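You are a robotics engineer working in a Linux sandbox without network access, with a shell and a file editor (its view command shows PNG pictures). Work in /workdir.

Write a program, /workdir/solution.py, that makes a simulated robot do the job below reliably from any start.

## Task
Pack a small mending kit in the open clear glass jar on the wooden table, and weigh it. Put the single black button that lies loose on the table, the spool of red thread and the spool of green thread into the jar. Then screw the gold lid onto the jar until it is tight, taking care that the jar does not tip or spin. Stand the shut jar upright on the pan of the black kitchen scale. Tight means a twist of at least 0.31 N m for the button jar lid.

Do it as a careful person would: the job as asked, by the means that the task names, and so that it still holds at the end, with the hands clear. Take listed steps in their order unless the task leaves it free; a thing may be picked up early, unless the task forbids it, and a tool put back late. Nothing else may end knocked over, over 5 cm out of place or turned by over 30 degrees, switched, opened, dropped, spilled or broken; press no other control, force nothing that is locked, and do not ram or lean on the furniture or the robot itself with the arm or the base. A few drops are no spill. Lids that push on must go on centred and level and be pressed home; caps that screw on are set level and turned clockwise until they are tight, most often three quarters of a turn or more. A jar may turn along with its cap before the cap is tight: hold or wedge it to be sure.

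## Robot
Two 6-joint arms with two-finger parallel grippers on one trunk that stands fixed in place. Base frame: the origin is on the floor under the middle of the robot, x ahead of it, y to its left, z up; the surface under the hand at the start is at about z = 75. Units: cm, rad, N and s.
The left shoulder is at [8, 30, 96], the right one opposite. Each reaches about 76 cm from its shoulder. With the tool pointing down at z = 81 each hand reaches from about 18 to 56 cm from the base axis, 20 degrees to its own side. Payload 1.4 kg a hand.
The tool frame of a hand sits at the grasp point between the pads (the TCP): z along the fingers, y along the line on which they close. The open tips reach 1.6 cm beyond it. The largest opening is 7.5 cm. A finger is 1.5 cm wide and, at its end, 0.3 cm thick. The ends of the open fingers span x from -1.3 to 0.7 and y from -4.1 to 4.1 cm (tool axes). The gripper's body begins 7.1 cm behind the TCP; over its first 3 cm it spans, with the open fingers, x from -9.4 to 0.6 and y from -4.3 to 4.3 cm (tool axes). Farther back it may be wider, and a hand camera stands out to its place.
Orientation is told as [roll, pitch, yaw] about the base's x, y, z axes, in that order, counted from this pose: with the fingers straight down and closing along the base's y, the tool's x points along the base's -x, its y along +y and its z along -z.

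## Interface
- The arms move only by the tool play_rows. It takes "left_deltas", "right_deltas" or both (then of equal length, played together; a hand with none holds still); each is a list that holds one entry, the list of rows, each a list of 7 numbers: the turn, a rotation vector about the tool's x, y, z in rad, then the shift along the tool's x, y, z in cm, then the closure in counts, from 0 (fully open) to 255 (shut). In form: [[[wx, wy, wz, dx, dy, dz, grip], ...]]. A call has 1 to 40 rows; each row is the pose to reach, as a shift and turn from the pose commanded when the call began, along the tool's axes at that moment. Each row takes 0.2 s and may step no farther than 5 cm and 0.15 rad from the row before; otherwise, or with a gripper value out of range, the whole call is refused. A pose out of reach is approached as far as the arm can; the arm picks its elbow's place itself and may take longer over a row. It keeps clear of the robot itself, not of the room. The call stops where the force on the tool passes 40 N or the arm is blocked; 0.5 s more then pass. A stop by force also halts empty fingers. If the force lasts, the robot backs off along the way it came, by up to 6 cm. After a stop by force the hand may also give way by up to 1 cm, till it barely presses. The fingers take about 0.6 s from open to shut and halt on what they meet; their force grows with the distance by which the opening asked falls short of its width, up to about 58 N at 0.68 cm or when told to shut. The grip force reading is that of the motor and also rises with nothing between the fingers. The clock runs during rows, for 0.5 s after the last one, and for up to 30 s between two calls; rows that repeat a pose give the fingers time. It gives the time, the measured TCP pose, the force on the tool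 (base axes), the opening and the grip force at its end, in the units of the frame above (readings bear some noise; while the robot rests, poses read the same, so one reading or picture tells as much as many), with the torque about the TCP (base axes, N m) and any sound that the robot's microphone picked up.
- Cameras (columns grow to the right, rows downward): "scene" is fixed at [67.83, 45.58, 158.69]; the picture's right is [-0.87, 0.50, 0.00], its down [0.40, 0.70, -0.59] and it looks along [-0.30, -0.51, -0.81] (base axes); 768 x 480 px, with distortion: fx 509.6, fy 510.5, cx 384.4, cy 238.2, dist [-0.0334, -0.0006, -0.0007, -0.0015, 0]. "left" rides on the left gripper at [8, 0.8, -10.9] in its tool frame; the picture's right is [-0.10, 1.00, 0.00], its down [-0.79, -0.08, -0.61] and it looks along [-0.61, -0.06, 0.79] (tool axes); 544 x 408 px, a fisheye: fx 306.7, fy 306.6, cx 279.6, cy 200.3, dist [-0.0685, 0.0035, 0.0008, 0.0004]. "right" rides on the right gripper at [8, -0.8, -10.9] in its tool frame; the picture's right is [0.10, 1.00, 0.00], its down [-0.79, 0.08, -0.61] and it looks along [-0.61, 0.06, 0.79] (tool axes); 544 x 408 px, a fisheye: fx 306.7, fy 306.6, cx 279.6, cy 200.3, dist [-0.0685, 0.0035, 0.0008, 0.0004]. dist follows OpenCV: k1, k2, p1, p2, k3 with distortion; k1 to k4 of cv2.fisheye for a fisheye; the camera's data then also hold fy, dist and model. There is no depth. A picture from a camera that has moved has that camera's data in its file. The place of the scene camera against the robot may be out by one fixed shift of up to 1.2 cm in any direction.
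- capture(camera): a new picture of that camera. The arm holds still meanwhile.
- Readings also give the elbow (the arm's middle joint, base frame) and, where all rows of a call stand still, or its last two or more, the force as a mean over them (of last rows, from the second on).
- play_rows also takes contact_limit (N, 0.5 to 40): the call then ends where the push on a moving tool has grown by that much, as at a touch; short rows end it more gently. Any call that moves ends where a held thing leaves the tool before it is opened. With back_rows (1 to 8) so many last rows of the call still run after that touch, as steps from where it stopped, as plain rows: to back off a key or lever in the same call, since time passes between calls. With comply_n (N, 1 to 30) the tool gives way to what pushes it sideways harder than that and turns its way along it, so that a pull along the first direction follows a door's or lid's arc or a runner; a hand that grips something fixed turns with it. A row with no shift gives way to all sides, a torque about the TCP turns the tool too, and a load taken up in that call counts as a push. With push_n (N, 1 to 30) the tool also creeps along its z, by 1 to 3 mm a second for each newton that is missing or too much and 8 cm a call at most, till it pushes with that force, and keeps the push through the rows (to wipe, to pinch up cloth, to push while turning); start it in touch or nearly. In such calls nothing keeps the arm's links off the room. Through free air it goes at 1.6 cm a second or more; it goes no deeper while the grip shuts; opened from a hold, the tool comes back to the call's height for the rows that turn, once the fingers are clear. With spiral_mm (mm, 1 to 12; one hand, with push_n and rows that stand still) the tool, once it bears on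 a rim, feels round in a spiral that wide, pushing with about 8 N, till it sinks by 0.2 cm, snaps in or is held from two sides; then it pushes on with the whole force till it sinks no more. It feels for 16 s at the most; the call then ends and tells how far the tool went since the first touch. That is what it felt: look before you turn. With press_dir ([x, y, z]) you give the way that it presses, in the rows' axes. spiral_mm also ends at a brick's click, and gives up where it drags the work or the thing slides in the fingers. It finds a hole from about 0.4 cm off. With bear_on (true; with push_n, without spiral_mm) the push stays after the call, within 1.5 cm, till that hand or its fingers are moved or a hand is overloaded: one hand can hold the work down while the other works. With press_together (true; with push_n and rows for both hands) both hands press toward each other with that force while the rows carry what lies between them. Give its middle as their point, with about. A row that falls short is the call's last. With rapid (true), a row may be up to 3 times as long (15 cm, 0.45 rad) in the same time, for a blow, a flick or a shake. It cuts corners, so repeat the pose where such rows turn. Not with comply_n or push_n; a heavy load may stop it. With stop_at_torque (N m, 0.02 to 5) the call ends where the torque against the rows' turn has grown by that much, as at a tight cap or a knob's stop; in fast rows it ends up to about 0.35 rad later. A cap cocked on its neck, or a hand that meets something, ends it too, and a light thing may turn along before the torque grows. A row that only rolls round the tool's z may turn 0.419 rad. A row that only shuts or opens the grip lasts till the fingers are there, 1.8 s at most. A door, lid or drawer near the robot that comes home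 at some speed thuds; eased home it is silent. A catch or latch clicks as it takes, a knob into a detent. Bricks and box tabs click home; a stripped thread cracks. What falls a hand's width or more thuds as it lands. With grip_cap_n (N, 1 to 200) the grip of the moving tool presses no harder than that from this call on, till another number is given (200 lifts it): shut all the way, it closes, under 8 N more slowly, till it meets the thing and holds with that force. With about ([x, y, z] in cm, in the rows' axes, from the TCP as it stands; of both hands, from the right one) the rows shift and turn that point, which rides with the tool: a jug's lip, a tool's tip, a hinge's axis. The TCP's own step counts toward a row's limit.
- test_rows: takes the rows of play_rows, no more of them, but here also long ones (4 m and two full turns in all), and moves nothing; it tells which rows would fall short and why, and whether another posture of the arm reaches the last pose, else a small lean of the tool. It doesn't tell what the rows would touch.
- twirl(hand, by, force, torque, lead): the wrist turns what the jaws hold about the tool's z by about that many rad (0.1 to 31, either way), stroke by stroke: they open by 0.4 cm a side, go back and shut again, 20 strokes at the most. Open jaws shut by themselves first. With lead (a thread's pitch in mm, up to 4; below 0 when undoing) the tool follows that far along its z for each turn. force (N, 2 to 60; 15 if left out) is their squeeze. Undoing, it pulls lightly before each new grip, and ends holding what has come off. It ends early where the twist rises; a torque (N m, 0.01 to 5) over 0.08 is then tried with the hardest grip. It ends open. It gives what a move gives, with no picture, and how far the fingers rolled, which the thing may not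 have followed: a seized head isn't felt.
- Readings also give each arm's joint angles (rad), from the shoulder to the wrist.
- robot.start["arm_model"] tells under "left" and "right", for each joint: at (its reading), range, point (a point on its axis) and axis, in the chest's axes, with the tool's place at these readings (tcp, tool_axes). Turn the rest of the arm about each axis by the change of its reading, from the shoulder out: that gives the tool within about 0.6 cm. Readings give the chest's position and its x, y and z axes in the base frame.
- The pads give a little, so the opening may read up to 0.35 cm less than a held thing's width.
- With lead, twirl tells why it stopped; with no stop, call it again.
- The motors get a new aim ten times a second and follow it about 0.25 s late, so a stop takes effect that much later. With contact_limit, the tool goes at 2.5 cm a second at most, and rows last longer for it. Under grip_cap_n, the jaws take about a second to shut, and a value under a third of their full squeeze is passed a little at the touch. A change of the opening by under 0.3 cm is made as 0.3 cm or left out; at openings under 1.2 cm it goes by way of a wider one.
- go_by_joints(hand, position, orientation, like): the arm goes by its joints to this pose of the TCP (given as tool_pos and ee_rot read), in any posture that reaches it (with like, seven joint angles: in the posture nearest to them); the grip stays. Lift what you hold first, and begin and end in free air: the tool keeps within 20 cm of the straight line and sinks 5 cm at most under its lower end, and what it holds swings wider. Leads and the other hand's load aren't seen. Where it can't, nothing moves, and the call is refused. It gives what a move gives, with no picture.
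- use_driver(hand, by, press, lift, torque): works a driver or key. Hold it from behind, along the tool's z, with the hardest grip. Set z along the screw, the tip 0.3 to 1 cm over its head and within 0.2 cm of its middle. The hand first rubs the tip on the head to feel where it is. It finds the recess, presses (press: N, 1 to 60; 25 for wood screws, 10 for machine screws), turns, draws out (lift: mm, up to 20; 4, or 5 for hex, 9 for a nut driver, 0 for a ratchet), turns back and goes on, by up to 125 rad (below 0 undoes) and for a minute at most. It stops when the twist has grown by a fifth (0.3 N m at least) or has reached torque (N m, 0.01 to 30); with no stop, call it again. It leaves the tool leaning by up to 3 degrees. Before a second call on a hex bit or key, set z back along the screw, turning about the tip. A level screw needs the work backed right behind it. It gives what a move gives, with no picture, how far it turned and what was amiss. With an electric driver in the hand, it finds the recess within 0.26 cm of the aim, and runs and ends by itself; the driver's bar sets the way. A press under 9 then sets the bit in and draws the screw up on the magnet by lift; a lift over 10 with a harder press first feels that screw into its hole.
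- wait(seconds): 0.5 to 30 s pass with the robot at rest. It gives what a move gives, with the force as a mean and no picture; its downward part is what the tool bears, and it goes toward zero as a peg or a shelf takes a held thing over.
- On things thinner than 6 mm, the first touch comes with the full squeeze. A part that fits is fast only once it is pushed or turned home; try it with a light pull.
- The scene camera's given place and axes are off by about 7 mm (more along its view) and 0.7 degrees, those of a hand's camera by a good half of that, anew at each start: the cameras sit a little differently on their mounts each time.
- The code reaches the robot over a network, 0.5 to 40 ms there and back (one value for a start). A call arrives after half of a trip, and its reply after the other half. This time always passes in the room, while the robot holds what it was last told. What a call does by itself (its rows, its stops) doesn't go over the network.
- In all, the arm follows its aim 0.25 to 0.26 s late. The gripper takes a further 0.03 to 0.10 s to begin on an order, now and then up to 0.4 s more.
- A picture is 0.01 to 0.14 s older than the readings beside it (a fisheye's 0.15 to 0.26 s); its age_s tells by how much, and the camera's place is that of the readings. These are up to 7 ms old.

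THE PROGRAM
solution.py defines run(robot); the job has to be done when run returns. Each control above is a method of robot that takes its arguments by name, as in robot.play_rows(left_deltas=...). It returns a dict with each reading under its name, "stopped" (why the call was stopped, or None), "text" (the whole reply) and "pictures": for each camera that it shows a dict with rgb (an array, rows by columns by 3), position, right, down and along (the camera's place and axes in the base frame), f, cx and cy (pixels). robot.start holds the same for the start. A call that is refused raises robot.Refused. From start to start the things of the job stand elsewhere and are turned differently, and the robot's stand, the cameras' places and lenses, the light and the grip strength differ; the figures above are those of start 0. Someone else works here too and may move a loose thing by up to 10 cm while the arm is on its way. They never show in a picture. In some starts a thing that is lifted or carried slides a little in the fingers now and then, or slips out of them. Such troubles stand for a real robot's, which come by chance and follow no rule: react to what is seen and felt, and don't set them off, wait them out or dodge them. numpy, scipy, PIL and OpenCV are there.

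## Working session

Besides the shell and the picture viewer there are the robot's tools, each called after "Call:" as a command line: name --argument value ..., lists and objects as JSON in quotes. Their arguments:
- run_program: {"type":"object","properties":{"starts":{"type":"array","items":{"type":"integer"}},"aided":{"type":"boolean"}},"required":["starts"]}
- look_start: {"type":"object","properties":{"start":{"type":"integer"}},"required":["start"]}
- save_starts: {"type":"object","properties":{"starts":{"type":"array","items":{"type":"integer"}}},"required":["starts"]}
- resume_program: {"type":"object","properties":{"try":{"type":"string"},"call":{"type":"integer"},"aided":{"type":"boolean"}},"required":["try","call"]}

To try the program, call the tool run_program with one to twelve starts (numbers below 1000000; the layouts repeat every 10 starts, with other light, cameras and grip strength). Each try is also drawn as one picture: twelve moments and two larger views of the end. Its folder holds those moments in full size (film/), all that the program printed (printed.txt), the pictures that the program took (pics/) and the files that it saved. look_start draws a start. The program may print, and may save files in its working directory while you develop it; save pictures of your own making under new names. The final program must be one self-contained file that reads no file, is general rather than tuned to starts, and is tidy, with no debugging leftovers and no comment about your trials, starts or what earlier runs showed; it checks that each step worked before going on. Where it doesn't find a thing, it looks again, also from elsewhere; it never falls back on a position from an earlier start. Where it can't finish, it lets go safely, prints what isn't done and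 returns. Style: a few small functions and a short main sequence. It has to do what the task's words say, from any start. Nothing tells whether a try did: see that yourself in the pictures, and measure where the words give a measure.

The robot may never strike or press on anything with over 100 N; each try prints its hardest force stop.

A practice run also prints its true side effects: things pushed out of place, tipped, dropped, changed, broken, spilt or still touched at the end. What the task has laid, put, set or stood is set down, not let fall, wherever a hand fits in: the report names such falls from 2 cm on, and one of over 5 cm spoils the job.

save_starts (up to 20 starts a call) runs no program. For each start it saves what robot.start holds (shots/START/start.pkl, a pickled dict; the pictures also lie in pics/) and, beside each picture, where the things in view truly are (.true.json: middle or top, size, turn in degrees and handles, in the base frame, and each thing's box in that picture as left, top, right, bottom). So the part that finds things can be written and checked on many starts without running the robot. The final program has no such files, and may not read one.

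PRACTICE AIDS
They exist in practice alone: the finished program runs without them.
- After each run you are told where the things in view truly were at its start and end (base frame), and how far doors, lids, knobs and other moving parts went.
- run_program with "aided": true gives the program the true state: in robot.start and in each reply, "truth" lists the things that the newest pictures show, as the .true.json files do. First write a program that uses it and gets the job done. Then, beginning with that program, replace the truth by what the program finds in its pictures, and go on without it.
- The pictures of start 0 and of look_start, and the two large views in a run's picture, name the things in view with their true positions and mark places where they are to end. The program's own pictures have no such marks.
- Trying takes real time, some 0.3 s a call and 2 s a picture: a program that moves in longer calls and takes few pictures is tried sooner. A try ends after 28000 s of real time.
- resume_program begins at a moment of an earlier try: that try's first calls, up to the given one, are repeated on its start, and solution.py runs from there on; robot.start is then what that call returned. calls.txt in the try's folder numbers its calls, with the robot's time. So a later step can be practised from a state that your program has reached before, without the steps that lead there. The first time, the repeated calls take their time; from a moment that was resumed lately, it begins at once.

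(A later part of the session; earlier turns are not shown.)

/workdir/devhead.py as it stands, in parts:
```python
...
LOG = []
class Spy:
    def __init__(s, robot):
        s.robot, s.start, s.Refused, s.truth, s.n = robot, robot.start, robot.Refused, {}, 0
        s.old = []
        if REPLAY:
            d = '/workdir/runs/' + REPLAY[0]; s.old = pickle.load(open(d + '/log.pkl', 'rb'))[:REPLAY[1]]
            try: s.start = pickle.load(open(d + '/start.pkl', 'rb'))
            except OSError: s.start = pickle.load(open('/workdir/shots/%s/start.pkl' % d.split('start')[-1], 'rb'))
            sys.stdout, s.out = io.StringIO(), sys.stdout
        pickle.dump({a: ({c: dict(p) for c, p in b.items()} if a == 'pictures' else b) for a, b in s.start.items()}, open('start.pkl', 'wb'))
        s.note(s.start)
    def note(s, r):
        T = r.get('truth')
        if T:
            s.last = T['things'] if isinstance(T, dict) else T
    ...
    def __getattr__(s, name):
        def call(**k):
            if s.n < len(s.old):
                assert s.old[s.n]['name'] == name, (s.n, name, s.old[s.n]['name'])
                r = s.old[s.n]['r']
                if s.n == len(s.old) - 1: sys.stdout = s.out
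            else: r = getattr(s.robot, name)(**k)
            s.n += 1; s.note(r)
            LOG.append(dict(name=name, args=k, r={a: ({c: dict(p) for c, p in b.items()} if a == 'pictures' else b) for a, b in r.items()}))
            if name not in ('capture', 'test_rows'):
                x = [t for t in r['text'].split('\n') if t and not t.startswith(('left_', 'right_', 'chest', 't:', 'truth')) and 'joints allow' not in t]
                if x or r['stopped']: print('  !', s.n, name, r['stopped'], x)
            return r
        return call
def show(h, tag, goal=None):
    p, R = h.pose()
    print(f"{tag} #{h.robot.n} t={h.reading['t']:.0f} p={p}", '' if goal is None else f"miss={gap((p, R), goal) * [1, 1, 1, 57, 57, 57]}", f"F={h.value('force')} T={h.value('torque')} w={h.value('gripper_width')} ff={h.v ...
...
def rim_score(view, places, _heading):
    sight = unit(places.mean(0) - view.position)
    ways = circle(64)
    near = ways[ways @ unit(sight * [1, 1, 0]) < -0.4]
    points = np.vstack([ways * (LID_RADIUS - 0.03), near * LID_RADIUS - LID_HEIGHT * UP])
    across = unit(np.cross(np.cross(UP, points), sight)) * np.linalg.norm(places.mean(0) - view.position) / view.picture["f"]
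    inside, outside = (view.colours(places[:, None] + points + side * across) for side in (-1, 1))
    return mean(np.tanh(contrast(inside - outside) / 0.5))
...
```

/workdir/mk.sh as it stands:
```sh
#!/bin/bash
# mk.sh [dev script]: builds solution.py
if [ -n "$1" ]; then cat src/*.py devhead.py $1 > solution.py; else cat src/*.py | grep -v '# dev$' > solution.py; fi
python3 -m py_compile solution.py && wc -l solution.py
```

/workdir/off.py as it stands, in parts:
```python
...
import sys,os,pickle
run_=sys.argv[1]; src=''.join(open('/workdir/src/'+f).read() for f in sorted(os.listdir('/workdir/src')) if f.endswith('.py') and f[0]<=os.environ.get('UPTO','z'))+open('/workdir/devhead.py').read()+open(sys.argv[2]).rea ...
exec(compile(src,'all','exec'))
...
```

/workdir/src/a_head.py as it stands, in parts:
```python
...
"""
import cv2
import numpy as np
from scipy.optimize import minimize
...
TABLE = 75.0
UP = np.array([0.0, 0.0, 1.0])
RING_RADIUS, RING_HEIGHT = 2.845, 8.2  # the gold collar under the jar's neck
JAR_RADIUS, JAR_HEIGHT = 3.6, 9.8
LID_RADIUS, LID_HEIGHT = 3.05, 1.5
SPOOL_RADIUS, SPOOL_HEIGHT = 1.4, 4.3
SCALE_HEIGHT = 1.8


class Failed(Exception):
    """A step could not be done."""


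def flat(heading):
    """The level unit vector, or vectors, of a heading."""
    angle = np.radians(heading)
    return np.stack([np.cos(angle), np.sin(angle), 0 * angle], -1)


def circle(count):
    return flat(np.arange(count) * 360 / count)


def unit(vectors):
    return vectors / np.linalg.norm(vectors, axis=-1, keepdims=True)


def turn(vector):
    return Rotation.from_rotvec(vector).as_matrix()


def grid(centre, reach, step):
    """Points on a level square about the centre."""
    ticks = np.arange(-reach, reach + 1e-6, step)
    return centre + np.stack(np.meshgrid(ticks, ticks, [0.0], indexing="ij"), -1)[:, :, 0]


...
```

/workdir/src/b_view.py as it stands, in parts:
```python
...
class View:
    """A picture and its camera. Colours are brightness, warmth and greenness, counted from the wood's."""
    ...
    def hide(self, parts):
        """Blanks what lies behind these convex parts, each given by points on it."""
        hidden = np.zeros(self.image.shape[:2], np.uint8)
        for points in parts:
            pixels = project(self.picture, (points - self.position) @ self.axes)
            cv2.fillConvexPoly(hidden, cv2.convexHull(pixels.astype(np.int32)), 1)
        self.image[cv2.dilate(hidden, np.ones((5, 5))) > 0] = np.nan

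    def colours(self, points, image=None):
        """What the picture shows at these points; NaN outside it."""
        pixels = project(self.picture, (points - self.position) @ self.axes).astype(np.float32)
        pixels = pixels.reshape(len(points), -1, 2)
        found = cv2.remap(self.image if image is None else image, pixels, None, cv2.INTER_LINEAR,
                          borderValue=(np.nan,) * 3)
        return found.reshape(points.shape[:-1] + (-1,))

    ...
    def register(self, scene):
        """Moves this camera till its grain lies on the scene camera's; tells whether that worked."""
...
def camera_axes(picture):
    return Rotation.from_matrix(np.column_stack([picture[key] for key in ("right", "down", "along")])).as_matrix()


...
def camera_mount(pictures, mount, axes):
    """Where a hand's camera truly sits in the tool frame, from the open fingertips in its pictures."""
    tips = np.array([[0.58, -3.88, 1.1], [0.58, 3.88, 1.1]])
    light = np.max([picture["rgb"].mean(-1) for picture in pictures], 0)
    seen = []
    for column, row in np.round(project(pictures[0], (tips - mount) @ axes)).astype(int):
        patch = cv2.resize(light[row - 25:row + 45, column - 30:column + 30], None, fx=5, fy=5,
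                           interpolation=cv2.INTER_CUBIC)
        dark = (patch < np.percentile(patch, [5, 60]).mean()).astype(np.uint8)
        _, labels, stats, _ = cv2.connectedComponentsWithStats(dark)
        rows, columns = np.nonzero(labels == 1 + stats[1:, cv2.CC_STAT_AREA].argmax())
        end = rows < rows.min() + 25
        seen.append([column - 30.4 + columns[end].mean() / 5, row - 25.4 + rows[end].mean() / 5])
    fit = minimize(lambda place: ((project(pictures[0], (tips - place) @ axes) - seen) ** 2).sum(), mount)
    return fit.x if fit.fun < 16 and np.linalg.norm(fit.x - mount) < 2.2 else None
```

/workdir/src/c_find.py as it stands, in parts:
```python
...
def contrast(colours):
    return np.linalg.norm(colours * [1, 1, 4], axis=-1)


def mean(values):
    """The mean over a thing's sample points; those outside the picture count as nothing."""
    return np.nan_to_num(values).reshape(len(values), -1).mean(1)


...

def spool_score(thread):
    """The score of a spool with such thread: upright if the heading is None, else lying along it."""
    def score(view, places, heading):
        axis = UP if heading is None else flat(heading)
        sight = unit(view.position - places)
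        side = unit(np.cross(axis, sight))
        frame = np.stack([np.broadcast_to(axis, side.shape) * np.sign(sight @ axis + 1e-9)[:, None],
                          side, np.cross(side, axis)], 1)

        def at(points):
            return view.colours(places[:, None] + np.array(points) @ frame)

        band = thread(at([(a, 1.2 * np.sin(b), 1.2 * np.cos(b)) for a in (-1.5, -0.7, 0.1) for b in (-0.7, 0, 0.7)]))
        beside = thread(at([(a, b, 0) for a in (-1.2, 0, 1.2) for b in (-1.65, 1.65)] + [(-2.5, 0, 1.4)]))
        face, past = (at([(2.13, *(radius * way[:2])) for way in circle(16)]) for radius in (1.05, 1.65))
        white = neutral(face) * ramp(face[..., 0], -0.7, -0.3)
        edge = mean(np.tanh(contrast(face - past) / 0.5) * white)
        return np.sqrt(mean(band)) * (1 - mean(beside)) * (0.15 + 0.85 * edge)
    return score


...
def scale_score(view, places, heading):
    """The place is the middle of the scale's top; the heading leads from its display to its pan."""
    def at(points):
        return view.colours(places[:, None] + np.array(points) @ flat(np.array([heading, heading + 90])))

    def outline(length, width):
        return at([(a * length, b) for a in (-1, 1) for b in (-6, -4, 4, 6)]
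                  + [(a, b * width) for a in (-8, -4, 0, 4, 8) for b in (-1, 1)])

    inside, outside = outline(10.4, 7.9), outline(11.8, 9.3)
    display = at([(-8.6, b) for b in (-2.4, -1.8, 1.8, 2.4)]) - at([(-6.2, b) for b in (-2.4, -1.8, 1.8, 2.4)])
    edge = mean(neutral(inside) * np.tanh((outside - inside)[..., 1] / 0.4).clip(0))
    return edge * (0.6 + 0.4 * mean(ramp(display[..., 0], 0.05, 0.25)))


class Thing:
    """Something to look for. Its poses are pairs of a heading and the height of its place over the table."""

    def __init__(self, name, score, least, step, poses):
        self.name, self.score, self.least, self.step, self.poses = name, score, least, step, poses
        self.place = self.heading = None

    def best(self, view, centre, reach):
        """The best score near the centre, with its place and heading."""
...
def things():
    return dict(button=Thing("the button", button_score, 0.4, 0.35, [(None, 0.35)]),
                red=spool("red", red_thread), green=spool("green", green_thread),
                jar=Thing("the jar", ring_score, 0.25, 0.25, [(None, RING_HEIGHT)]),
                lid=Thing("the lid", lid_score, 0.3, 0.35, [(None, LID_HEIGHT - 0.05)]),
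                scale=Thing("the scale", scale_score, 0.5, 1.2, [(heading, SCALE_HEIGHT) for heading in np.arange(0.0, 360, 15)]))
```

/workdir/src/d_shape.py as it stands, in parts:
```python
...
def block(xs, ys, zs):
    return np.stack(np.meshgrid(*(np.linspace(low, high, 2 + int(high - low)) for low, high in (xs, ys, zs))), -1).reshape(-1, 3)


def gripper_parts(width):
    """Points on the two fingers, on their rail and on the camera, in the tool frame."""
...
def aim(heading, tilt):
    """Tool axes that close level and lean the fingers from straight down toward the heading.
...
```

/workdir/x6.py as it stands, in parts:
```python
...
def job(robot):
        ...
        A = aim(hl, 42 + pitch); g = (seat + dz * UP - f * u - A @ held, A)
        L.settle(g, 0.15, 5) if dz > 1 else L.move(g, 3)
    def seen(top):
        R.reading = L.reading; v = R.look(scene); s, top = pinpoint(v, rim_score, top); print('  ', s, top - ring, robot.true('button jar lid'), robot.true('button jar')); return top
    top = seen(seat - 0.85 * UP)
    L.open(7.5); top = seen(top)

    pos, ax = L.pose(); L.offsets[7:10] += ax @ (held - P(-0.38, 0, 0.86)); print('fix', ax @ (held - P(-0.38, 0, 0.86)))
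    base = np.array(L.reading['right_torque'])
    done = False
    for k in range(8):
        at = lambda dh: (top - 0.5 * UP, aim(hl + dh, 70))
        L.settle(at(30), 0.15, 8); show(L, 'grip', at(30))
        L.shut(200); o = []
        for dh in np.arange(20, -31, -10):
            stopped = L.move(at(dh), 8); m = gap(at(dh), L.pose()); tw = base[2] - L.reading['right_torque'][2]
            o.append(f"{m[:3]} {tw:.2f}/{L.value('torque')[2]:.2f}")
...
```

```bash
cd /workdir
mkdir -p old && cp -r src old/src1 && cp devhead.py old/devhead1.py && mv x[1-6]*.py t[0-9].py t1[01].py old/ 
python3 - <<'EOF'
s=open('src/a_head.py').read()
s=s.replace('''JAR_RADIUS, JAR_HEIGHT = 3.6, 9.8
LID_RADIUS, LID_HEIGHT = 3.05, 1.5
SPOOL_RADIUS, SPOOL_HEIGHT = 1.4, 4.3
SCALE_HEIGHT = 1.8
''','''JAR_RADIUS, JAR_HEIGHT = 3.6, 9.8
LID_RADIUS, LID_HEIGHT = 3.05, 1.5
SEATED_HEIGHT, SHUT_HEIGHT = 10.45, 10.15  # of the lid's top: at the start of the thread, and tight
SPOOL_RADIUS, SPOOL_HEIGHT = 1.4, 4.3
SCALE_HEIGHT, PAN_OFFSET = 1.8, 1.8  # the pan's middle lies that far beyond the scale's
TRUNK_FRONT, TRUNK_TOP = 16.3, 85.0
TRAVEL_HEIGHT = 16.0  # over the table; a held thing then clears the jar
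TIGHT = 0.5  # N m; 0.31 is asked for, and the readings may be off by 0.1
''')
open('src/a_head.py','w').write(s)

s=open('src/c_find.py').read()
s=s.replace('''def spool_score(thread):''','''def rim_score(view, places, axis):
    """Sharper than lid_score, for a lid seen from near by: the edges of its top and of its side."""
    sight = places.mean(0) - view.position
    ways = unit(np.cross(axis, circle(64)))
    near = ways[ways @ unit(sight - (sight @ axis) * axis) < -0.4]
    points = np.vstack([ways * (LID_RADIUS - 0.03), near * LID_RADIUS - LID_HEIGHT * axis])
    pixel = unit(np.cross(np.cross(axis, points), sight)) * np.linalg.norm(sight) / view.picture["f"]
    one, other = (view.colours(places[:, None] + points + side * pixel) for side in (-1, 1))
    return mean(np.tanh(contrast(one - other) / 0.5))


def spool_score(thread):''')
s=s[:s.index('class Thing:')]+'''def rate(score, view, places, pose):
    return np.concatenate([score(view, part, pose) for part in np.array_split(places, 1 + len(places) // 4000)])


def pinpoint(score, view, place, reach=0.5, axis=UP):
    """The best score near a place at any height, and where it is: a round thing's size tells its distance."""
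    sight = unit(place - view.position)
    side = unit(np.cross(sight, view.axes[:, 1]))
    for step, count in ((0.08, int(reach / 0.08)), (0.03, 3), (0.01, 3)):
        ticks = np.arange(-count, count + 1) * step
        shifts = np.stack(np.meshgrid(ticks, ticks, 3 * ticks[abs(ticks) < 0.2 + reach / 3]), -1).reshape(-1, 3)
        places = place + shifts @ [side, np.cross(sight, side), sight]
        scores = rate(score, view, places, axis)
        place = places[scores.argmax()]
    return scores.max(), place


class Thing:
    """Something to look for. Its poses are pairs of a heading and the height of its place over the table."""

    def __init__(self, name, score, least, step, poses, radius, height):
        self.name, self.score, self.least, self.step, self.poses = name, score, least, step, poses
        self.radius, self.height, self.place, self.heading = radius, height, None, None

    def best(self, view, centre, reach):
        """The best score near the centre, with its place and heading."""
        found = []
        for heading, height in self.poses:
            places = grid(np.append(centre[:2], TABLE + height), reach, self.step).reshape(-1, 3)
            scores = rate(self.score, view, places, heading)
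            found += [(scores[index], places[index], heading) for index in scores.argsort()[-4:]]
        found = sorted(found, key=lambda entry: -entry[0])[:6]
        return max((self.refine(view, place, heading) for _, place, heading in found), key=lambda entry: entry[0])

    def refine(self, view, place, heading):
        for step in self.step * np.array([1 / 3, 1 / 9, 1 / 27]):
            places = grid(place, 3 * step, step).reshape(-1, 3)
            headings = [None] if heading is None else heading + np.array([0, -1, 1]) * 15 * step / self.step
            scores = np.array([self.score(view, places, other) for other in headings])
            row, column = np.unravel_index(scores.argmax(), scores.shape)
            place, heading = places[column], headings[row]
        return scores.max(), place, heading

    def find(self, views, reach, centre=None):
        """Looks for the thing where it last was, or about the centre; notes its place and tells whether it was seen."""
        centre = self.place if centre is None else centre
        score, place, heading = max((self.best(view, centre, reach) for view in views), key=lambda entry: entry[0])
        trace("find", self.name, score, place, heading, reach)  # dev
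        if score >= self.least:
            self.place, self.heading = place, heading
        return score >= self.least


def spool(colour, thread):
    poses = [(None, SPOOL_HEIGHT / 2)] + [(heading, SPOOL_RADIUS) for heading in np.arange(0.0, 180, 30)]
    return Thing(f"the spool of {colour} thread", spool_score(thread), 0.36, 0.5, poses, 2.0, SPOOL_HEIGHT)


'''
open('src/c_find.py','w').write(s)
EOF
cat > src/e_hand.py <<'EOF'
def gap(pose, goal):
    """The shift and the turn (rad) that lead from one pose, a place and its axes, to another."""
    return np.append(goal[0] - pose[0], Rotation.from_matrix(goal[1] @ pose[1].T).as_rotvec())


def shifted(pose, change):
    return pose[0] + change[:3], turn(change[3:]) @ pose[1]


def raised(pose, rise):
    return pose[0] + rise * UP, pose[1]


def overhead(pose, height=TRAVEL_HEIGHT):
    """The pose, raised to that height over the table if it is lower."""
    return raised(pose, max(0, TABLE + height - pose[0][2]))


class Hand:
    """An arm that learns from its pictures how far its readings are off."""

    def __init__(self, robot, side):
        self.robot, self.side, self.reading = robot, side, robot.start
        self.model = {key: np.array(value) for key, value in robot.start["arm_model"][side].items()}
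        self.chest = np.array(robot.start["chest position"])
        picture, (position, axes) = robot.start["pictures"][side], self.read()
        self.mount, self.camera = (picture["position"] - position) @ axes, axes.T @ camera_axes(picture)
        self.offsets, self.doubt = np.zeros(13), np.diag([0.05] * 7 + [1.0] * 3 + [0.015] * 3) ** 2
        self.seen_at, self.grip, self.load_width, self.taken_at = self.value("joint angles"), 0, None, None

    def value(self, name):
        return np.array(self.reading[f"{self.side}_{name}"])

    def read(self):
        return self.value("tool_pos"), Rotation.from_euler("xyz", self.value("ee_rot")).as_matrix() @ aim(0, 0)

    def pose(self):
        return shifted(self.read(), self.chain(self.value("joint angles"))[1] @ self.offsets)

    def on_side(self, x, y, z, heading, tilt):
        """A pose that is given for the left hand, on this hand's side."""
        sign = 1 if self.side == "left" else -1
        return np.array([x, sign * y, z], float), aim(sign * heading, tilt)

    def bearing(self, place):
        """The heading from the shoulder to a place."""
        x, y, _ = place - self.chest - self.model["point"][0]
        return np.degrees(np.arctan2(y, x))

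    def chain(self, angles):
        """The tool's pose at these joint angles, and how it changes with each joint and with the map."""
        rotation, origin, lines = np.eye(3), self.chest, []
        for point, axis, angle in zip(self.model["point"], self.model["axis"], angles - self.model["at"]):
            point, axis = origin + rotation @ point, rotation @ axis
            step = turn(axis * angle)
            rotation, origin = step @ rotation, point + step @ (origin - point)
            lines.append((point, axis))
        tcp, (points, axes) = origin + rotation @ self.model["tcp"], np.array(lines).transpose(1, 0, 2)
        jacobian = np.vstack([np.hstack([np.cross(axes, tcp - points), axes]), np.eye(6)]).T
        return (tcp, rotation @ self.model["tool_axes"].T), jacobian

    def solve(self, goal):
        """What the readings will be at the goal, and by how much (rad) the joints then clear their ends."""
        angles, (low, high) = self.model["at"], self.model["range"].T
        weights = np.array([1, 1, 1, 20, 20, 20])
        for _ in range(25):
            pose, jacobian = self.chain(angles)
            error, slope = jacobian @ self.offsets, jacobian[:, :7] * weights[:, None]
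            miss = gap(shifted(pose, error), goal) * weights
            if np.linalg.norm(miss) < 0.05:
                return shifted(goal, -error), np.minimum(angles - low, high - angles)[high > low].min()
            step = np.linalg.solve(slope.T @ slope + 4 * np.eye(7), slope.T @ miss)
            angles = np.clip(angles + step / max(1, 2 * abs(step).max()), low, high)
        return shifted(goal, -error), -1

    def row(self, goal):
        """The turn and the shift to the goal, in the tool's axes."""
        pose = self.read()
        change = gap(pose, self.solve(goal)[0])
        return np.append(change[3:] @ pose[1], change[:3] @ pose[1])

    def deltas(self, rows):
        return {f"{self.side}_deltas": [[[*map(float, row), self.grip] for row in rows]]}

    def reaches(self, goals):
        """Tells whether the arm can go through these poses, with some room to spare."""
        if any(self.solve(goal)[1] < 0.08 for goal in goals):
            return False
        nearer = [self.row(shifted(goal, np.array([-0.7, 0, -0.7, 0, 0, 0]))) for goal in goals]
        return "fall short" not in self.robot.test_rows(**self.deltas(nearer))["text"]

    def play(self, rows, **options):
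        self.reading = self.robot.play_rows(**self.deltas(rows), **options)
        return not self.reading["stopped"]

    def move(self, goal, speed=20.0):
        """Goes straight to the goal, easing in and out; tells whether nothing stopped it."""
        row = self.row(goal)
        count = int(np.ceil(1.6 * max(np.linalg.norm(row[3:]) / (0.2 * speed), np.linalg.norm(row[:3]) / 0.145, 0.01)))
        parts = (1 - np.cos(np.linspace(0, np.pi, min(count, 39) + 1)[1:])) / 2
        return self.play(np.outer([*parts, 1], row))

    def settle(self, goal, within=0.2, speed=10.0):
        """Goes to the goal and makes up for the joints' lag; tells whether it got there."""
        for tries in range(6):
            miss = np.linalg.norm(gap(self.pose(), goal) * [1, 1, 1, 11, 11, 11])
            if miss < within or tries == 5:
                return miss < within + 0.4
            if not self.move(goal, speed):
                return False

    def travel(self, goal):
        """Goes up, across and down to the goal; by way of an easy pose if the straight way is out of reach."""
        if not self.settle(overhead(self.pose()), 1.2, 15) and self.reading["stopped"]:
            return False
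        if not self.settle(overhead(goal), 1.2, 20):
            easy = self.on_side(34, 20, 95, -15, 15)
            if self.reading["stopped"] or not (self.settle(easy, 2, 20) and self.settle(overhead(goal), 1.2, 20)):
                return False
        return self.settle(goal, 1.2, 15)

    def park(self):
        self.travel(self.on_side(24, 37, 99, 10, 15))

    def touch_down(self, goal):
        """Sinks from over the goal in short steps till the hand, or what it holds, rests on something."""
        stalls = 0
        while stalls < 2 and self.pose()[0][2] > goal[0][2] - 1.5:
            before = self.pose()[0][2]
            if not self.move(raised(goal, before - goal[0][2] - 0.3), 3):
                break
            stalls = stalls + 1 if before - self.pose()[0][2] < 0.1 else 0
        trace("touch", self.side, self.pose()[0] - goal[0], stalls, self.value("force"))  # dev
        return stalls == 2

    def open(self, width=7.5):
        self.grip, self.load_width, self.taken_at = int(np.clip(255 * (1 - width / 7.5), 0, 255)), None, None
        self.play(np.zeros((3, 6)))

    def shut(self, width, force=200):
        """Shuts the fingers; tells whether they hold something of that width."""
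        self.grip, self.load_width = 255, width
        self.play(np.zeros((6, 6)), grip_cap_n=force)
        trace("shut", self.side, self.value("gripper_width"), self.value("finger_force"))  # dev
        return self.holds()

    def holds(self):
        return self.load_width is not None and -0.7 < self.value("gripper_width") - self.load_width < 0.4

    def snap(self):
        return self.robot.capture(camera=self.side)["pictures"][self.side]

    def look(self, scene=None, picture=None):
        """Takes a picture and, if the scene camera's is given, learns from it where the hand is."""
        position, axes = self.pose()
        view = View(picture or self.snap(), position + axes @ self.mount, axes @ self.camera)
        view.hide([position + part @ axes.T for part in gripper_parts(self.value("gripper_width"))[:3]])
        if scene and view.register(scene):
            axes = view.axes @ self.camera.T
            self.learn(gap(self.pose(), (view.position - axes @ self.mount, axes)))
        else:
            trace("unregistered", self.side, getattr(view, "match", 0)) if scene else 0  # dev
            view.position, view.axes = position + axes @ self.mount, axes @ self.camera
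        return view

    def learn(self, error):
        """A step of a Kalman filter for the offsets of the joints and the map, from the error of the pose or the place."""
        angles, count = self.value("joint angles"), len(error)
        jacobian, way = self.chain(angles)[1][:count], np.linalg.norm(angles - self.seen_at)
        trace("fix", self.side, error * [1, 1, 1, 57, 57, 57][:count], way)  # dev
        self.doubt += np.diag([0] * 7 + [0.2] * 3 + [0.005] * 3) ** 2 * (0.1 + way)
        noise = np.diag(([0.03] * 3 + [0.002] * 3)[:count]) ** 2
        gain = self.doubt @ jacobian.T @ np.linalg.inv(jacobian @ self.doubt @ jacobian.T + noise)
        self.offsets = self.offsets + gain @ error
        self.doubt, self.seen_at = self.doubt - gain @ jacobian @ self.doubt, angles


EOF
cat > src/f_desk.py <<'EOF'
# ---------------------------------------------------------------- the table

class Desk:
    """The robot and the things of the job, with what is known of their places."""

    def __init__(self, robot):
        self.robot, self.left, self.right = robot, Hand(robot, "left"), Hand(robot, "right")
        self.button = Thing("the button", button_score, 0.38, 0.35, [(None, 0.35)], 1.1, 0.4)
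        self.red, self.green = spool("red", red_thread), spool("green", green_thread)
        self.jar = Thing("the jar", ring_score, 0.25, 0.25, [(None, RING_HEIGHT)], JAR_RADIUS, JAR_HEIGHT)
        self.lid = Thing("the lid", lid_score, 0.28, 0.35, [(None, LID_HEIGHT - 0.05)], LID_RADIUS, LID_HEIGHT)
        self.shut_jar = Thing("the shut jar", lid_score, 0.28, 0.35,
                              [(None, SHUT_HEIGHT), (None, SHUT_HEIGHT + SCALE_HEIGHT)], JAR_RADIUS, SHUT_HEIGHT)
        self.scale = Thing("the scale", scale_score, 0.42, 1.2,
                           [(heading, SCALE_HEIGHT) for heading in np.arange(0.0, 360, 15)], 11.0, SCALE_HEIGHT)
        self.loose, self.scene = [self.button, self.red, self.green, self.jar, self.lid], None

    def picture(self):
        return View(self.robot.capture(camera="scene")["pictures"]["scene"])

    def tour(self, hand):
        """Takes the hand to two places from which it overlooks its side of the table, and yields at each."""
        for pose in ((28, 13, 96, -10, -6), (48, 14, 95, -20, 18)):
            hand.travel(hand.on_side(*pose))
            hand.play(np.zeros((1, 6)))
            yield

    def survey(self):
        """Maps the table, finds out how the hands' cameras sit, and looks for everything."""
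        self.left.park()
        self.right.park()
        self.scene, views = self.picture(), []
        for hand in (self.left, self.right):
            views += [hand.look(self.scene) for _ in self.tour(hand)]
            pictures = [self.robot.start["pictures"][hand.side]] + [view.picture for view in views[-2:]]
            hand.mount = camera_mount(pictures, hand.mount, hand.camera)
            hand.look(self.scene, views[-1].picture)
            if hand is self.left:
                hand.park()
        for thing in self.loose:
            if not thing.find(views + [self.scene], 32, np.array([40.0, -6.0])):
                self.search(thing)

    def search(self, thing):
        """Looks all over the table for a thing, with the scene camera and the hands that are not holding the jar."""
        views = []
        for hand, other in ((self.right, self.left), (self.left, self.right)):
            if self.jar_is_held() and hand is self.right:
                continue
            if not self.jar_is_held():
                other.park()
            views += [hand.look(self.scene) for _ in self.tour(hand)]
            hand.park()
        if not thing.find(views + [self.picture()], 42, np.array([50.0, -4.0])):
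            raise Failed(f"{thing.name} is not to be seen")

    def jar_is_held(self):
        return self.right.holds() and self.right.load_width == 2 * JAR_RADIUS

    def track(self, view, but):
        """Follows the things that stand in the way, in case they have been moved."""
        for thing in self.loose:
            if thing is not but and thing.height > 2 and not (thing is self.jar and self.jar_is_held()):
                thing.find([view], 1.5) or thing.find([view], 11)

    def clearance(self, pose, width, but):
        """How far the gripper in this pose keeps from the trunk, the other hand and the things on the table."""
        points = pose[0] + np.vstack(gripper_parts(width)) @ pose[1].T
        posts = [(thing.place, thing.radius, thing.height) for thing in self.loose
                 if thing is not but and thing.place is not None]
        if self.jar_is_held():
            position, axes = self.right.pose()
            posts += [(position, 4.5, 10), (position - 10 * axes[:, 2], 5, 25), (position + axes @ self.right.mount, 2, 22)]
        gaps = [np.maximum(np.linalg.norm((points - place)[:, :2], axis=1) - radius, points[:, 2] - TABLE - height)
                for place, radius, height in posts]
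        return np.min(gaps + [np.maximum(points[:, 0] - TRUNK_FRONT, points[:, 2] - TRUNK_TOP)])

    def choose(self, hand, options, width, but):
        """Of options, each a cost and the poses of a way down, the cheapest that is clear and within reach."""
        rated = []
        for cost, poses, *rest in options:
            room = min(self.clearance(pose, width, but) for pose in poses)
            rated.append((cost + 2 * max(0, 2 - room), room, poses, *rest))
        for cost, room, poses, *rest in sorted(rated, key=lambda entry: entry[0]):
            if room > 0.2 and hand.reaches([overhead(poses[0]), *poses]):
                trace("choose", cost, room, rest)  # dev
                return poses, *rest
        raise Failed(f"there is no room to get at {but.name}")


EOF
cat > src/g_job.py <<'EOF'
# ---------------------------------------------------------------- the steps

def grasp_of(desk, thing):
    """How a thing is taken: width, opening, force, tilts (the best first), and rise and depth.

    The point that lies by the rise over the thing's place goes that deep along the tool's z.
    """
    if thing is desk.lid:
        return 2 * LID_RADIUS, 7.5, 40, [45], -0.45, 1.1
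    if thing is desk.shut_jar:
        return 2 * LID_RADIUS, 7.5, 200, [70], -0.5, 0.2
    if thing is desk.button:
        return 2.2, 4.2, 25, [15, 25, 5, 35, -5, -15, 45], 0.0, 1.3
    if thing.heading is None:
        return 2 * SPOOL_RADIUS, 4.8, 25, [20, 10, 30, 0, -10, 40], 1.15, 1.3
    return 2 * SPOOL_RADIUS, 4.8, 25, [0, 10, -10, 20], 0.0, 0.9


def plan_pick(desk, hand, thing):
    """The poses from which to look at a thing and in which to grasp it, and the grasp's heading and tilt."""
    _, opening, _, tilts, rise, depth = grasp_of(desk, thing)
    bearing, options = hand.bearing(thing.place), []
    for swing in range(-110, 111, 10):
        heading = bearing + swing
        if thing.heading is not None and abs((heading - thing.heading + 90) % 180 - 90) > 5:
            continue
        for tilt in tilts:
            axes = aim(heading, tilt)
            grasp = thing.place + rise * UP - depth * axes[:, 2], axes
            view = thing.place + max(8, 13 - thing.height) * UP, aim(heading, min(tilt, 20))
            options.append((abs(swing) / 70 + abs(tilt - tilts[0]) / 30, [view, grasp], heading, tilt))
    return desk.choose(hand, options, opening, thing)


def come_over(desk, hand, thing):
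    """Brings the hand over a thing till it is seen where it was expected; gives the plan for grasping it."""
    for _ in range(5):
        expected, ((above, _), *_) = thing.place, plan_pick(desk, hand, thing)
        if not hand.travel(above):
            continue
        view = hand.look(desk.scene)
        desk.track(view, thing)
        if not (thing.find([view], 2.5) or thing.find([view], 12)):
            desk.search(thing)
        elif np.linalg.norm((thing.place - expected)[:2]) < 2:
            if thing.score is lid_score:
                thing.place = pinpoint(rim_score, view, thing.place, 0.4)[1]
            return plan_pick(desk, hand, thing)
    raise Failed(f"the hand did not get over {thing.name}")


def pick(desk, hand, thing):
    """Takes a thing off the table; gives the grasp's tilt, or None if the thing is not in the hand."""
    hand.open()
    (_, grasp), _, tilt = come_over(desk, hand, thing)
    width, opening, force, *_ = grasp_of(desk, thing)
    hand.open(opening)
    near = hand.settle(raised(grasp, 3), 0.3)
    if near and tilt < 40:
        before = thing.place
        near = thing.find([hand.look(desk.scene)], 1)
        grasp = grasp[0] + (thing.place - before), grasp[1]
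    if near and thing is desk.button:
        near = hand.settle(raised(grasp, 0.8), 0.25, 6) and hand.touch_down(grasp)
    elif near:
        near = hand.settle(grasp, 0.2, 6)
    if near and hand.shut(width, force):
        hand.taken_at = hand.pose()
        hand.move(raised(hand.taken_at, 2.5), 6)
    if not hand.holds():
        hand.open(opening)
        hand.move(raised(grasp, 5), 8)
        return None
    return tilt


def plan_release(desk, hand, held, tilt):
    """The poses from which to look at the jar and in which the held point is in its mouth, the fingers just clear."""
    jar, options = desk.jar, []
    for swing in range(-60, 61, 20):
        heading = hand.bearing(jar.place) + swing
        for other in tilt + np.arange(-20, 41, 10):
            axes = aim(heading, other)
            fingers = gripper_parts(3)[0] @ axes.T
            release = np.append((jar.place - axes @ held)[:2], jar.place[2] + JAR_HEIGHT - RING_HEIGHT + 0.4 - fingers[:, 2].min()), axes
            view = overhead((jar.place - 2 * flat(heading), aim(heading, np.clip(other, 10, 22))))
            options.append((abs(swing) / 70 + abs(other - tilt) / 15, [view, release]))
    return desk.choose(hand, options, 4, jar)[0]


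def drop_in(desk, hand, held, tilt):
    """Lets go of the held thing in the jar's mouth; tells whether it was still in the hand by then."""
    for _ in range(5):
        expected, (above, _) = desk.jar.place, plan_release(desk, hand, held, tilt)
        there = hand.travel(above)
        if not hand.holds():
            return False
        view = hand.look(desk.scene)
        if not (desk.jar.find([view], 2) or desk.jar.find([view], 12)):
            desk.search(desk.jar)
        elif there and np.linalg.norm(desk.jar.place - expected) < 2:
            desk.jar.place = pinpoint(ring_score, view, desk.jar.place, 0.3)[1]
            release = plan_release(desk, hand, held, tilt)[1]
            if hand.settle(raised(release, 4), 0.3) and hand.settle(release, 0.2, 5) and hand.holds():
                hand.open(hand.load_width + 1)
                hand.move(raised(release, 4), 10)
                return hand.travel(above)
    raise Failed("the hand did not get to the jar's mouth")


def lies_outside(desk, hand, thing):
    """Tells whether a thing that was let go over the jar has missed it."""
    hand.open()
    view = hand.look(desk.scene)
    inside = desk.jar.place + block((-2, 2), (-2, 2), (-7, 0))
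    if thing is desk.button:
        seen = rate(button_score, view, grid(desk.jar.place + (0.8 - RING_HEIGHT) * UP, 2.4, 0.15).reshape(-1, 3), None).max() > 0.2
    else:
        seen = mean((red_thread if thing is desk.red else green_thread)(view.colours(inside[None])))[0] > 0.03
    trace("inside", thing.name, seen)  # dev
    if seen:
        return False
    try:
        desk.search(thing)
    except Failed:
        return False
    return np.linalg.norm((thing.place - desk.jar.place)[:2]) > JAR_RADIUS + 0.5


def put_in(desk, thing):
    hand = desk.right
    for _ in range(6):
        tilt = pick(desk, hand, thing)
        if tilt is None:
            continue
        (position, axes), place = hand.taken_at, thing.place
        if thing.heading is not None:  # a lying spool only fits in end first
            place, tilt = place - np.cross(axes[:, 1], UP), tilt + 60
        desk.loose.remove(thing)
        if drop_in(desk, hand, (place - position) @ axes, tilt):
            if not lies_outside(desk, hand, thing):
                return
        else:
            hand.open()
            desk.search(thing)
        desk.loose.append(thing)
    raise Failed(f"{thing.name} did not stay in the fingers")


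def side_grip(hand, ring, short=0.7, rise=0.0):
    """The pose that holds the jar from the side, low and with the camera on top, so that the lid stays free."""
    heading = hand.bearing(ring) + 70
    return ring - short * flat(heading) + (rise - 3) * UP, aim(heading + 180, -53)


def hold_jar(desk):
    """Takes hold of the jar, and moves it if both hands can't work well where it stands."""
    hand, jar = desk.right, desk.jar
    for _ in range(5):
        hand.open()
        expected, there = jar.place, hand.travel(side_grip(hand, jar.place, 5, TRAVEL_HEIGHT - 5))
        view = hand.look(desk.scene)
        if not (jar.find([view], 2) or jar.find([view], 12)):
            desk.search(jar)
            continue
        if not there or np.linalg.norm(jar.place - expected) > 2 or not hand.settle(side_grip(hand, jar.place, 7, 1), 0.5):
            continue
        for short, within in ((5, 0.3), (3, 0.15), (0.7, 0.2)):
            score, ring = pinpoint(ring_score, hand.look(desk.scene), jar.place)
            trace("ring", score, ring)  # dev
            if score < jar.least or not hand.settle(side_grip(hand, ring, short), within, 5):
                break
            jar.place = ring
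        else:
            if hand.shut(2 * JAR_RADIUS) and shift_jar(desk):
                return
        let_go_of_jar(desk)
    raise Failed("the jar could not be held")


def shift_jar(desk):
    """Sets the held jar down at the nearest good place for both hands; tells whether it is then still held."""
    hand, jar = desk.right, desk.jar
    spots = np.vstack([jar.place, jar.place * UP + block((35, 46), (-11, 5), (0, 0))])
    outside = np.linalg.norm((spots - np.clip(spots, [34, -13, 0], [48, 7, 200])), axis=1)
    crowded = np.maximum(0, 11 - np.linalg.norm((spots - desk.lid.place)[:, :2], axis=1))
    spot = spots[(np.linalg.norm(spots - jar.place, axis=1) + 10 * outside + 3 * crowded).argmin()]
    if np.linalg.norm(spot - jar.place) > 1.5:
        goal = side_grip(hand, spot)
        if not (hand.settle(raised(hand.pose(), 2.2), 0.5, 5) and hand.settle(raised(goal, 2.2), 0.5, 8)
                and hand.settle(raised(goal, 0.6), 0.25, 4) and hand.touch_down(goal)):
            return False
        jar.place = spot
    score, jar.place = pinpoint(ring_score, hand.look(desk.scene), jar.place)
    trace("held ring", score, jar.place, hand.pose()[0])  # dev
    return score > jar.least and hand.holds()


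def let_go_of_jar(desk):
    hand = desk.right
    hand.open()
    position, axes = hand.pose()
    hand.move((position - 6 * unit(axes[:, 2] * [1, 1, 0]) + UP, axes), 6)
    hand.move(overhead(hand.pose()), 12)


def see_lid(desk, expected, hinge, pitches, reach):
    """Looks at the lid over the held jar: its score, the middle of its top, and its pitch about the hinge."""
    desk.right.reading = desk.left.reading
    view = desk.right.look()

    def fits(place, pitches, reach):
        return [(*pinpoint(rim_score, view, place, reach, turn(np.radians(pitch) * hinge) @ UP), pitch) for pitch in pitches]

    _, place, pitch = max(fits(expected, pitches, reach), key=lambda fit: fit[0])
    fit = max(fits(place, pitch + np.arange(-3, 4), 0.2), key=lambda fit: fit[0])
    trace("lid", fit[0], fit[1] - desk.jar.place, fit[2])  # dev
    return fit


def set_lid(desk):
    """Sets the held lid on the neck, near edge first so that it centres itself; tells whether it lies level there."""
    left, right = desk.left, desk.right
    position, axes = right.pose()
    seat = (desk.jar.place + (SEATED_HEIGHT - RING_HEIGHT) * UP - position) @ axes
    heading, tilt = right.bearing(desk.jar.place) - 110, 45
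    ahead, hinge = flat(heading), flat(heading - 90)
    held = (desk.lid.place - left.taken_at[0]) @ left.taken_at[1] * [1, 0, 1]

    def seat_place():
        position, axes = right.pose()
        return position + axes @ seat

    def pose(rise, forward, pitch):
        axes = aim(heading, tilt + pitch)
        return seat_place() + rise * UP + forward * ahead - axes @ held, axes

    def lid_place():
        position, axes = left.pose()
        return position + axes @ held

    if not (left.settle(raised(left.taken_at, 12.5), 1, 10) and left.settle(pose(3.5, -5, 0), 1, 12)):
        return False
    for attempt in range(4):
        for rise, reach in ((2.4, 1.1), (1.7, 0.4)):
            if not left.settle(pose(rise, -0.45, 7), 0.15, 5):
                return False
            score, place, pitch = see_lid(desk, lid_place(), hinge, (-5, 1, 7, 13), reach)
            if score > 0.35:
                if attempt == 0 and rise > 2:
                    left.learn(place - lid_place())
                position, axes = left.pose()
                held, tilt = (place - position) @ axes, tilt + np.clip(7 - pitch, -8, 8) * (abs(7 - pitch) > 1)
        for step in ((1.45, -0.45, 7), (1.15, -0.45, 7), (0.85, -0.45, 7), (0.7, -0.15, 7), (0.5, 0.1, 6), (0.25, 0.05, 3), (0, 0, 0)):
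            if not left.move(pose(*step), 3):
                return False
        score, place, pitch = see_lid(desk, lid_place(), hinge, (-6, 0, 6), 0.5)
        if score > 0.35 and np.linalg.norm((place - seat_place())[:2]) < 0.35 and place[2] < seat_place()[2] + 0.45:
            left.open()
            score, desk.shut_jar.place, pitch = see_lid(desk, seat_place(), hinge, (-6, 0, 6), 0.6)
            return score > 0.35 and abs(pitch) < 4 and desk.shut_jar.place[2] < seat_place()[2] + 0.3
        left.move(raised(left.pose(), 1.2), 4)
    raise Failed("the lid does not go onto the neck")


def screw(desk):
    """Turns the lid clockwise, stroke by stroke, till the twist between the two hands is enough."""
    left, turned = desk.left, 0
    middle, top = desk.right.bearing(desk.jar.place) - 110, desk.shut_jar.place

    def twist():
        return (left.reading["left_torque"][2] - left.reading["right_torque"][2]) / 2

    while turned < 800:
        swing = 28
        if not left.settle((top - 0.4 * UP, aim(middle + swing, 70)), 0.15, 8):
            raise Failed("the hand does not get round the lid")
        idle = twist()
        if not left.shut(2 * LID_RADIUS):
            raise Failed("the fingers missed the lid")
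        while swing > -26 and left.holds():
            step = 8 if twist() - idle < 0.25 else 4
            swing, turned = swing - step, turned + step
            left.move((top - 0.5 * UP, aim(middle + swing, 70)), 8)
            trace("twist", turned, idle, left.reading["left_torque"][2], left.reading["right_torque"][2])  # dev
            if twist() - idle > TIGHT:
                left.play(np.zeros((2, 6)))
                if twist() - idle > TIGHT - 0.05:
                    return turned
        left.open(7.3)
        score, place, _ = see_lid(desk, top, flat(middle - 90), (0,), 0.6)
        top = desk.shut_jar.place = place if score > 0.35 else top
    raise Failed("the lid does not get tight")


def shut_jar(desk):
    left = desk.left
    hold_jar(desk)
    for _ in range(5):
        if pick(desk, left, desk.lid) is not None and set_lid(desk):
            break
        if left.holds():
            raise Failed("the lid could not be brought over the jar")
        left.open()
        left.move(shifted(left.pose(), np.array([-3, 4, 2, 0, 0, 0])), 8)
    else:
        raise Failed("the lid did not stay in the fingers")
    turned = screw(desk)
    left.open()
    position, axes = left.pose()
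    left.move((position - 5 * axes[:, 2] + 3 * UP, axes), 8)
    let_go_of_jar(desk)
    desk.right.park()
    desk.loose = []
    if turned < 120:
        raise Failed("the lid jammed on its thread")


def pan_of(desk):
    """The middle of the scale's pan, as it is seen now."""
    scale, view = desk.scale, desk.picture()
    if scale.place is None or not (scale.find([view], 2.4) or scale.find([view], 12)):
        if not scale.find([view], 25, np.array([62.0, 5.0])) and scale.place is None:
            desk.search(scale)
    return scale.place + PAN_OFFSET * flat(scale.heading)


def weigh(desk):
    hand, jar = desk.left, desk.shut_jar
    for _ in range(5):
        pan = pan_of(desk)
        if pick(desk, hand, jar) is None:
            continue
        held = (jar.place - SHUT_HEIGHT * UP - hand.taken_at[0]) @ hand.taken_at[1]
        for _ in range(3):
            axes = aim(hand.bearing(pan), 70)
            goals = [(pan - short * flat(hand.bearing(pan)) - axes @ held, axes) for short in (0, 1, 2, 3)]
            goal = next((goal for goal in goals if hand.solve(raised(goal, 1.5))[1] > 0.08), goals[-1])
            there = hand.settle(overhead(hand.pose(), goal[0][2] - TABLE + 1.5), 0.4, 5) and hand.settle(raised(goal, 1.5), 0.4, 10)
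            before, pan = pan, pan_of(desk)
            if not there or np.linalg.norm(pan - before) < 1.5:
                break
        if hand.holds() and not (there and hand.touch_down(goal)):
            raise Failed("the jar could not be stood on the pan")
        hand.open()
        position, axes = hand.pose()
        jar.place = position
        hand.move((position - 5 * axes[:, 2] + 4 * UP, axes), 8)
        hand.travel((position * [1, 1, 0] - 14 * flat(hand.bearing(position)) + (TABLE + 23) * UP, aim(hand.bearing(position), 25)))
        if not jar.find([hand.look(desk.scene)], 12):
            desk.search(jar)
        if jar.place[2] > TABLE + SHUT_HEIGHT + 1 and np.linalg.norm((jar.place - pan)[:2]) < 4:
            return
    raise Failed("the jar did not stay in the fingers")


def withdraw(desk):
    """Sets down what a hand still carries, where it was taken from, and gets both hands clear."""
    for hand in (desk.left, desk.right):
        if hand is desk.right and desk.jar_is_held():
            let_go_of_jar(desk)
        elif hand.holds() and hand.taken_at and hand.travel(raised(hand.taken_at, 1)):
            hand.touch_down(hand.taken_at)
        hand.open()
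        hand.park()


def run(robot):
    desk = Desk(robot)
    steps = [("find the things", desk.survey),
             *((f"put {thing.name} into the jar", partial(put_in, desk, thing)) for thing in (desk.button, desk.red, desk.green)),
             ("screw the lid on", partial(shut_jar, desk)),
             ("stand the jar on the scale", partial(weigh, desk))]
    for index, (_, step) in enumerate(steps):
        try:
            trace("STEP", steps[index][0])  # dev
            step()
        except (Failed, robot.Refused) as reason:
            print(f"Stopped: {reason}. Not done: {'; '.join(name for name, _ in steps[index:])}.")
            break
    withdraw(desk)
EOF
python3 - <<'EOF'
s=open('/workdir/src/a_head.py').read()
s=s.replace('import cv2\n','from functools import partial\n\nimport cv2\n')
open('/workdir/src/a_head.py','w').write(s)
s=open('/workdir/src/b_view.py').read()
s=s.replace('''    return fit.x if fit.fun < 16 and np.linalg.norm(fit.x - mount) < 2.2 else None''','''    trace("mount", fit.x - mount, fit.fun)  # dev
    return fit.x if fit.fun < 16 and np.linalg.norm(fit.x - mount) < 2.2 else mount''')
open('/workdir/src/b_view.py','w').write(s)
s=open('/workdir/old/devhead1.py').read()
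s=s[:s.index('def show(')].replace("if x or r['stopped']: print('  !', s.n, name, r['stopped'], x)","if x or r['stopped']: trace('!', r['stopped'] or x[0][-110:])")
s=s.replace("        s.old = []\n","        s.old = []; global SPY; SPY = s\n").replace("s.n += 1; s.note(r)","s.n += 1; s.note(r); s.t = r.get('t', getattr(s, 't', 0))")
s+='''TRACE = []
def trace(*a):
    f = lambda x: '%.2f' % x if isinstance(x, (float, np.floating)) or getattr(x, 'shape', 1) == () else '[' + ' '.join(map(f, x)) + ']' if isinstance(x, (list, tuple, np.ndarray)) else str(x)
    TRACE.append(f"#{SPY.n} t{getattr(SPY, 't', 0):.0f} " + ' '.join(map(f, a)))
P = lambda *a: np.array(a, float)
job = run
def run(robot):
    robot = Spy(robot)
    try: job(robot)
    finally:
        pickle.dump(LOG, open('log.pkl', 'wb')); open('trace.txt', 'w').write('\\n'.join(TRACE) + '\\n')
'''
open('/workdir/devhead.py','w').write(s)
EOF
echo "" > x0.py; ./mk.sh x0.py
```

```text
1056 solution.py
```

Call:
run_program --starts '[1]'

```text
start 1: the program crashed; ended at 0 s after 0 calls; force stops 0; side effects: none; picture: runs/014_start1/film.png
truly, at the start (base frame, cm): button middle [28.6, -16.9, 75.2], turned 157.0 degrees; button jar middle [40.7, 0.9, 79.9], turned 133.0 degrees; thread spool middle [47.1, -18.0, 77.1], turned 128.0 degrees; thread spool middle [29.6, -23.9, 77.1], turned 110.0 degrees; kitchen scale pan top [69.8, 14.8, 76.8], turned -96.0 degrees; button jar lid middle [41.0, 20.0, 75.7], turned -180.0 degrees; button middle [53.7, 34.0, 76.6], turned 116.0 degrees; button middle [53.7, 34.0, 75.9], turned 180.0 degrees; button middle [54.3, 32.9, 76.2], turned -69.0 degrees; button dish middle [55.0, 34.0, 77.1], turned -180.0 degrees; button middle [54.3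, 35.1, 76.2], turned 5.0 degrees; button middle [55.7, 32.9, 76.6], turned 42.0 degrees; blank card middle [55.0, -28.0, 75.0], turned -102.0 degrees; button middle [55.7, 35.1, 76.6], turned 79.0 degrees; button middle [56.3, 34.0, 76.2], turned -32.0 degrees; glue stick middle [57.0, -40.0, 79.8], turned -180.0 degrees
truly, at the end (base frame, cm): button middle [28.6, -16.9, 75.2], turned 157.0 degrees; button jar middle [40.7, 0.9, 79.9], turned 133.0 degrees; thread spool middle [47.1, -18.0, 77.1], turned 128.0 degrees; thread spool middle [29.6, -23.9, 77.1], turned 110.0 degrees; kitchen scale pan top [69.8, 14.8, 76.8], turned -96.0 degrees; button jar lid middle [41.0, 20.0, 75.7], turned -180.0 degrees; button middle [53.7, 34.0, 76.6], turned 116.0 degrees; button middle [53.7, 34.0, 75.9], turned 180.0 degrees; button middle [54.3, 32.9, 76.2], turned -69.0 degrees; button dish middle [55.0, 34.0, 77.1], turned -180.0 degrees; button middle [54.3, 35.1, 76.2], turned 5.0 degrees; button middle [55.7, 32.9, 76.6], turned 42.0 degrees; blank card middle [55.0, -28.0, 75.0], turned -102.0 degrees; button middle [55.7, 35.1, 76.6], turned 79.0 degrees; button middle [56.3, 34.0, 76.2], turned -32.0 degrees; glue stick middle [57.0, -40.0, 79.8], turned -180.0 degrees
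Traceback (most recent call last):
  File "solution.py", line 1053, in run
    try: job(robot)
         ~~~^^^^^^^
  File "solution.py", line 1002, in run
    trace("STEP", steps[index][0])  # dev
    ~~~~~^^^^^^^^^^^^^^^^^^^^^^^^^
  File "solution.py", line 1048, in trace
    TRACE.append(f"#{SPY.n} t{getattr(SPY, 't', 0):.0f} " + ' '.join(map(f, a)))
                             ^^^^^^^^^^^^^^^^^^^^^^^^^^
TypeError: unsupported format string passed to function.__format__
```

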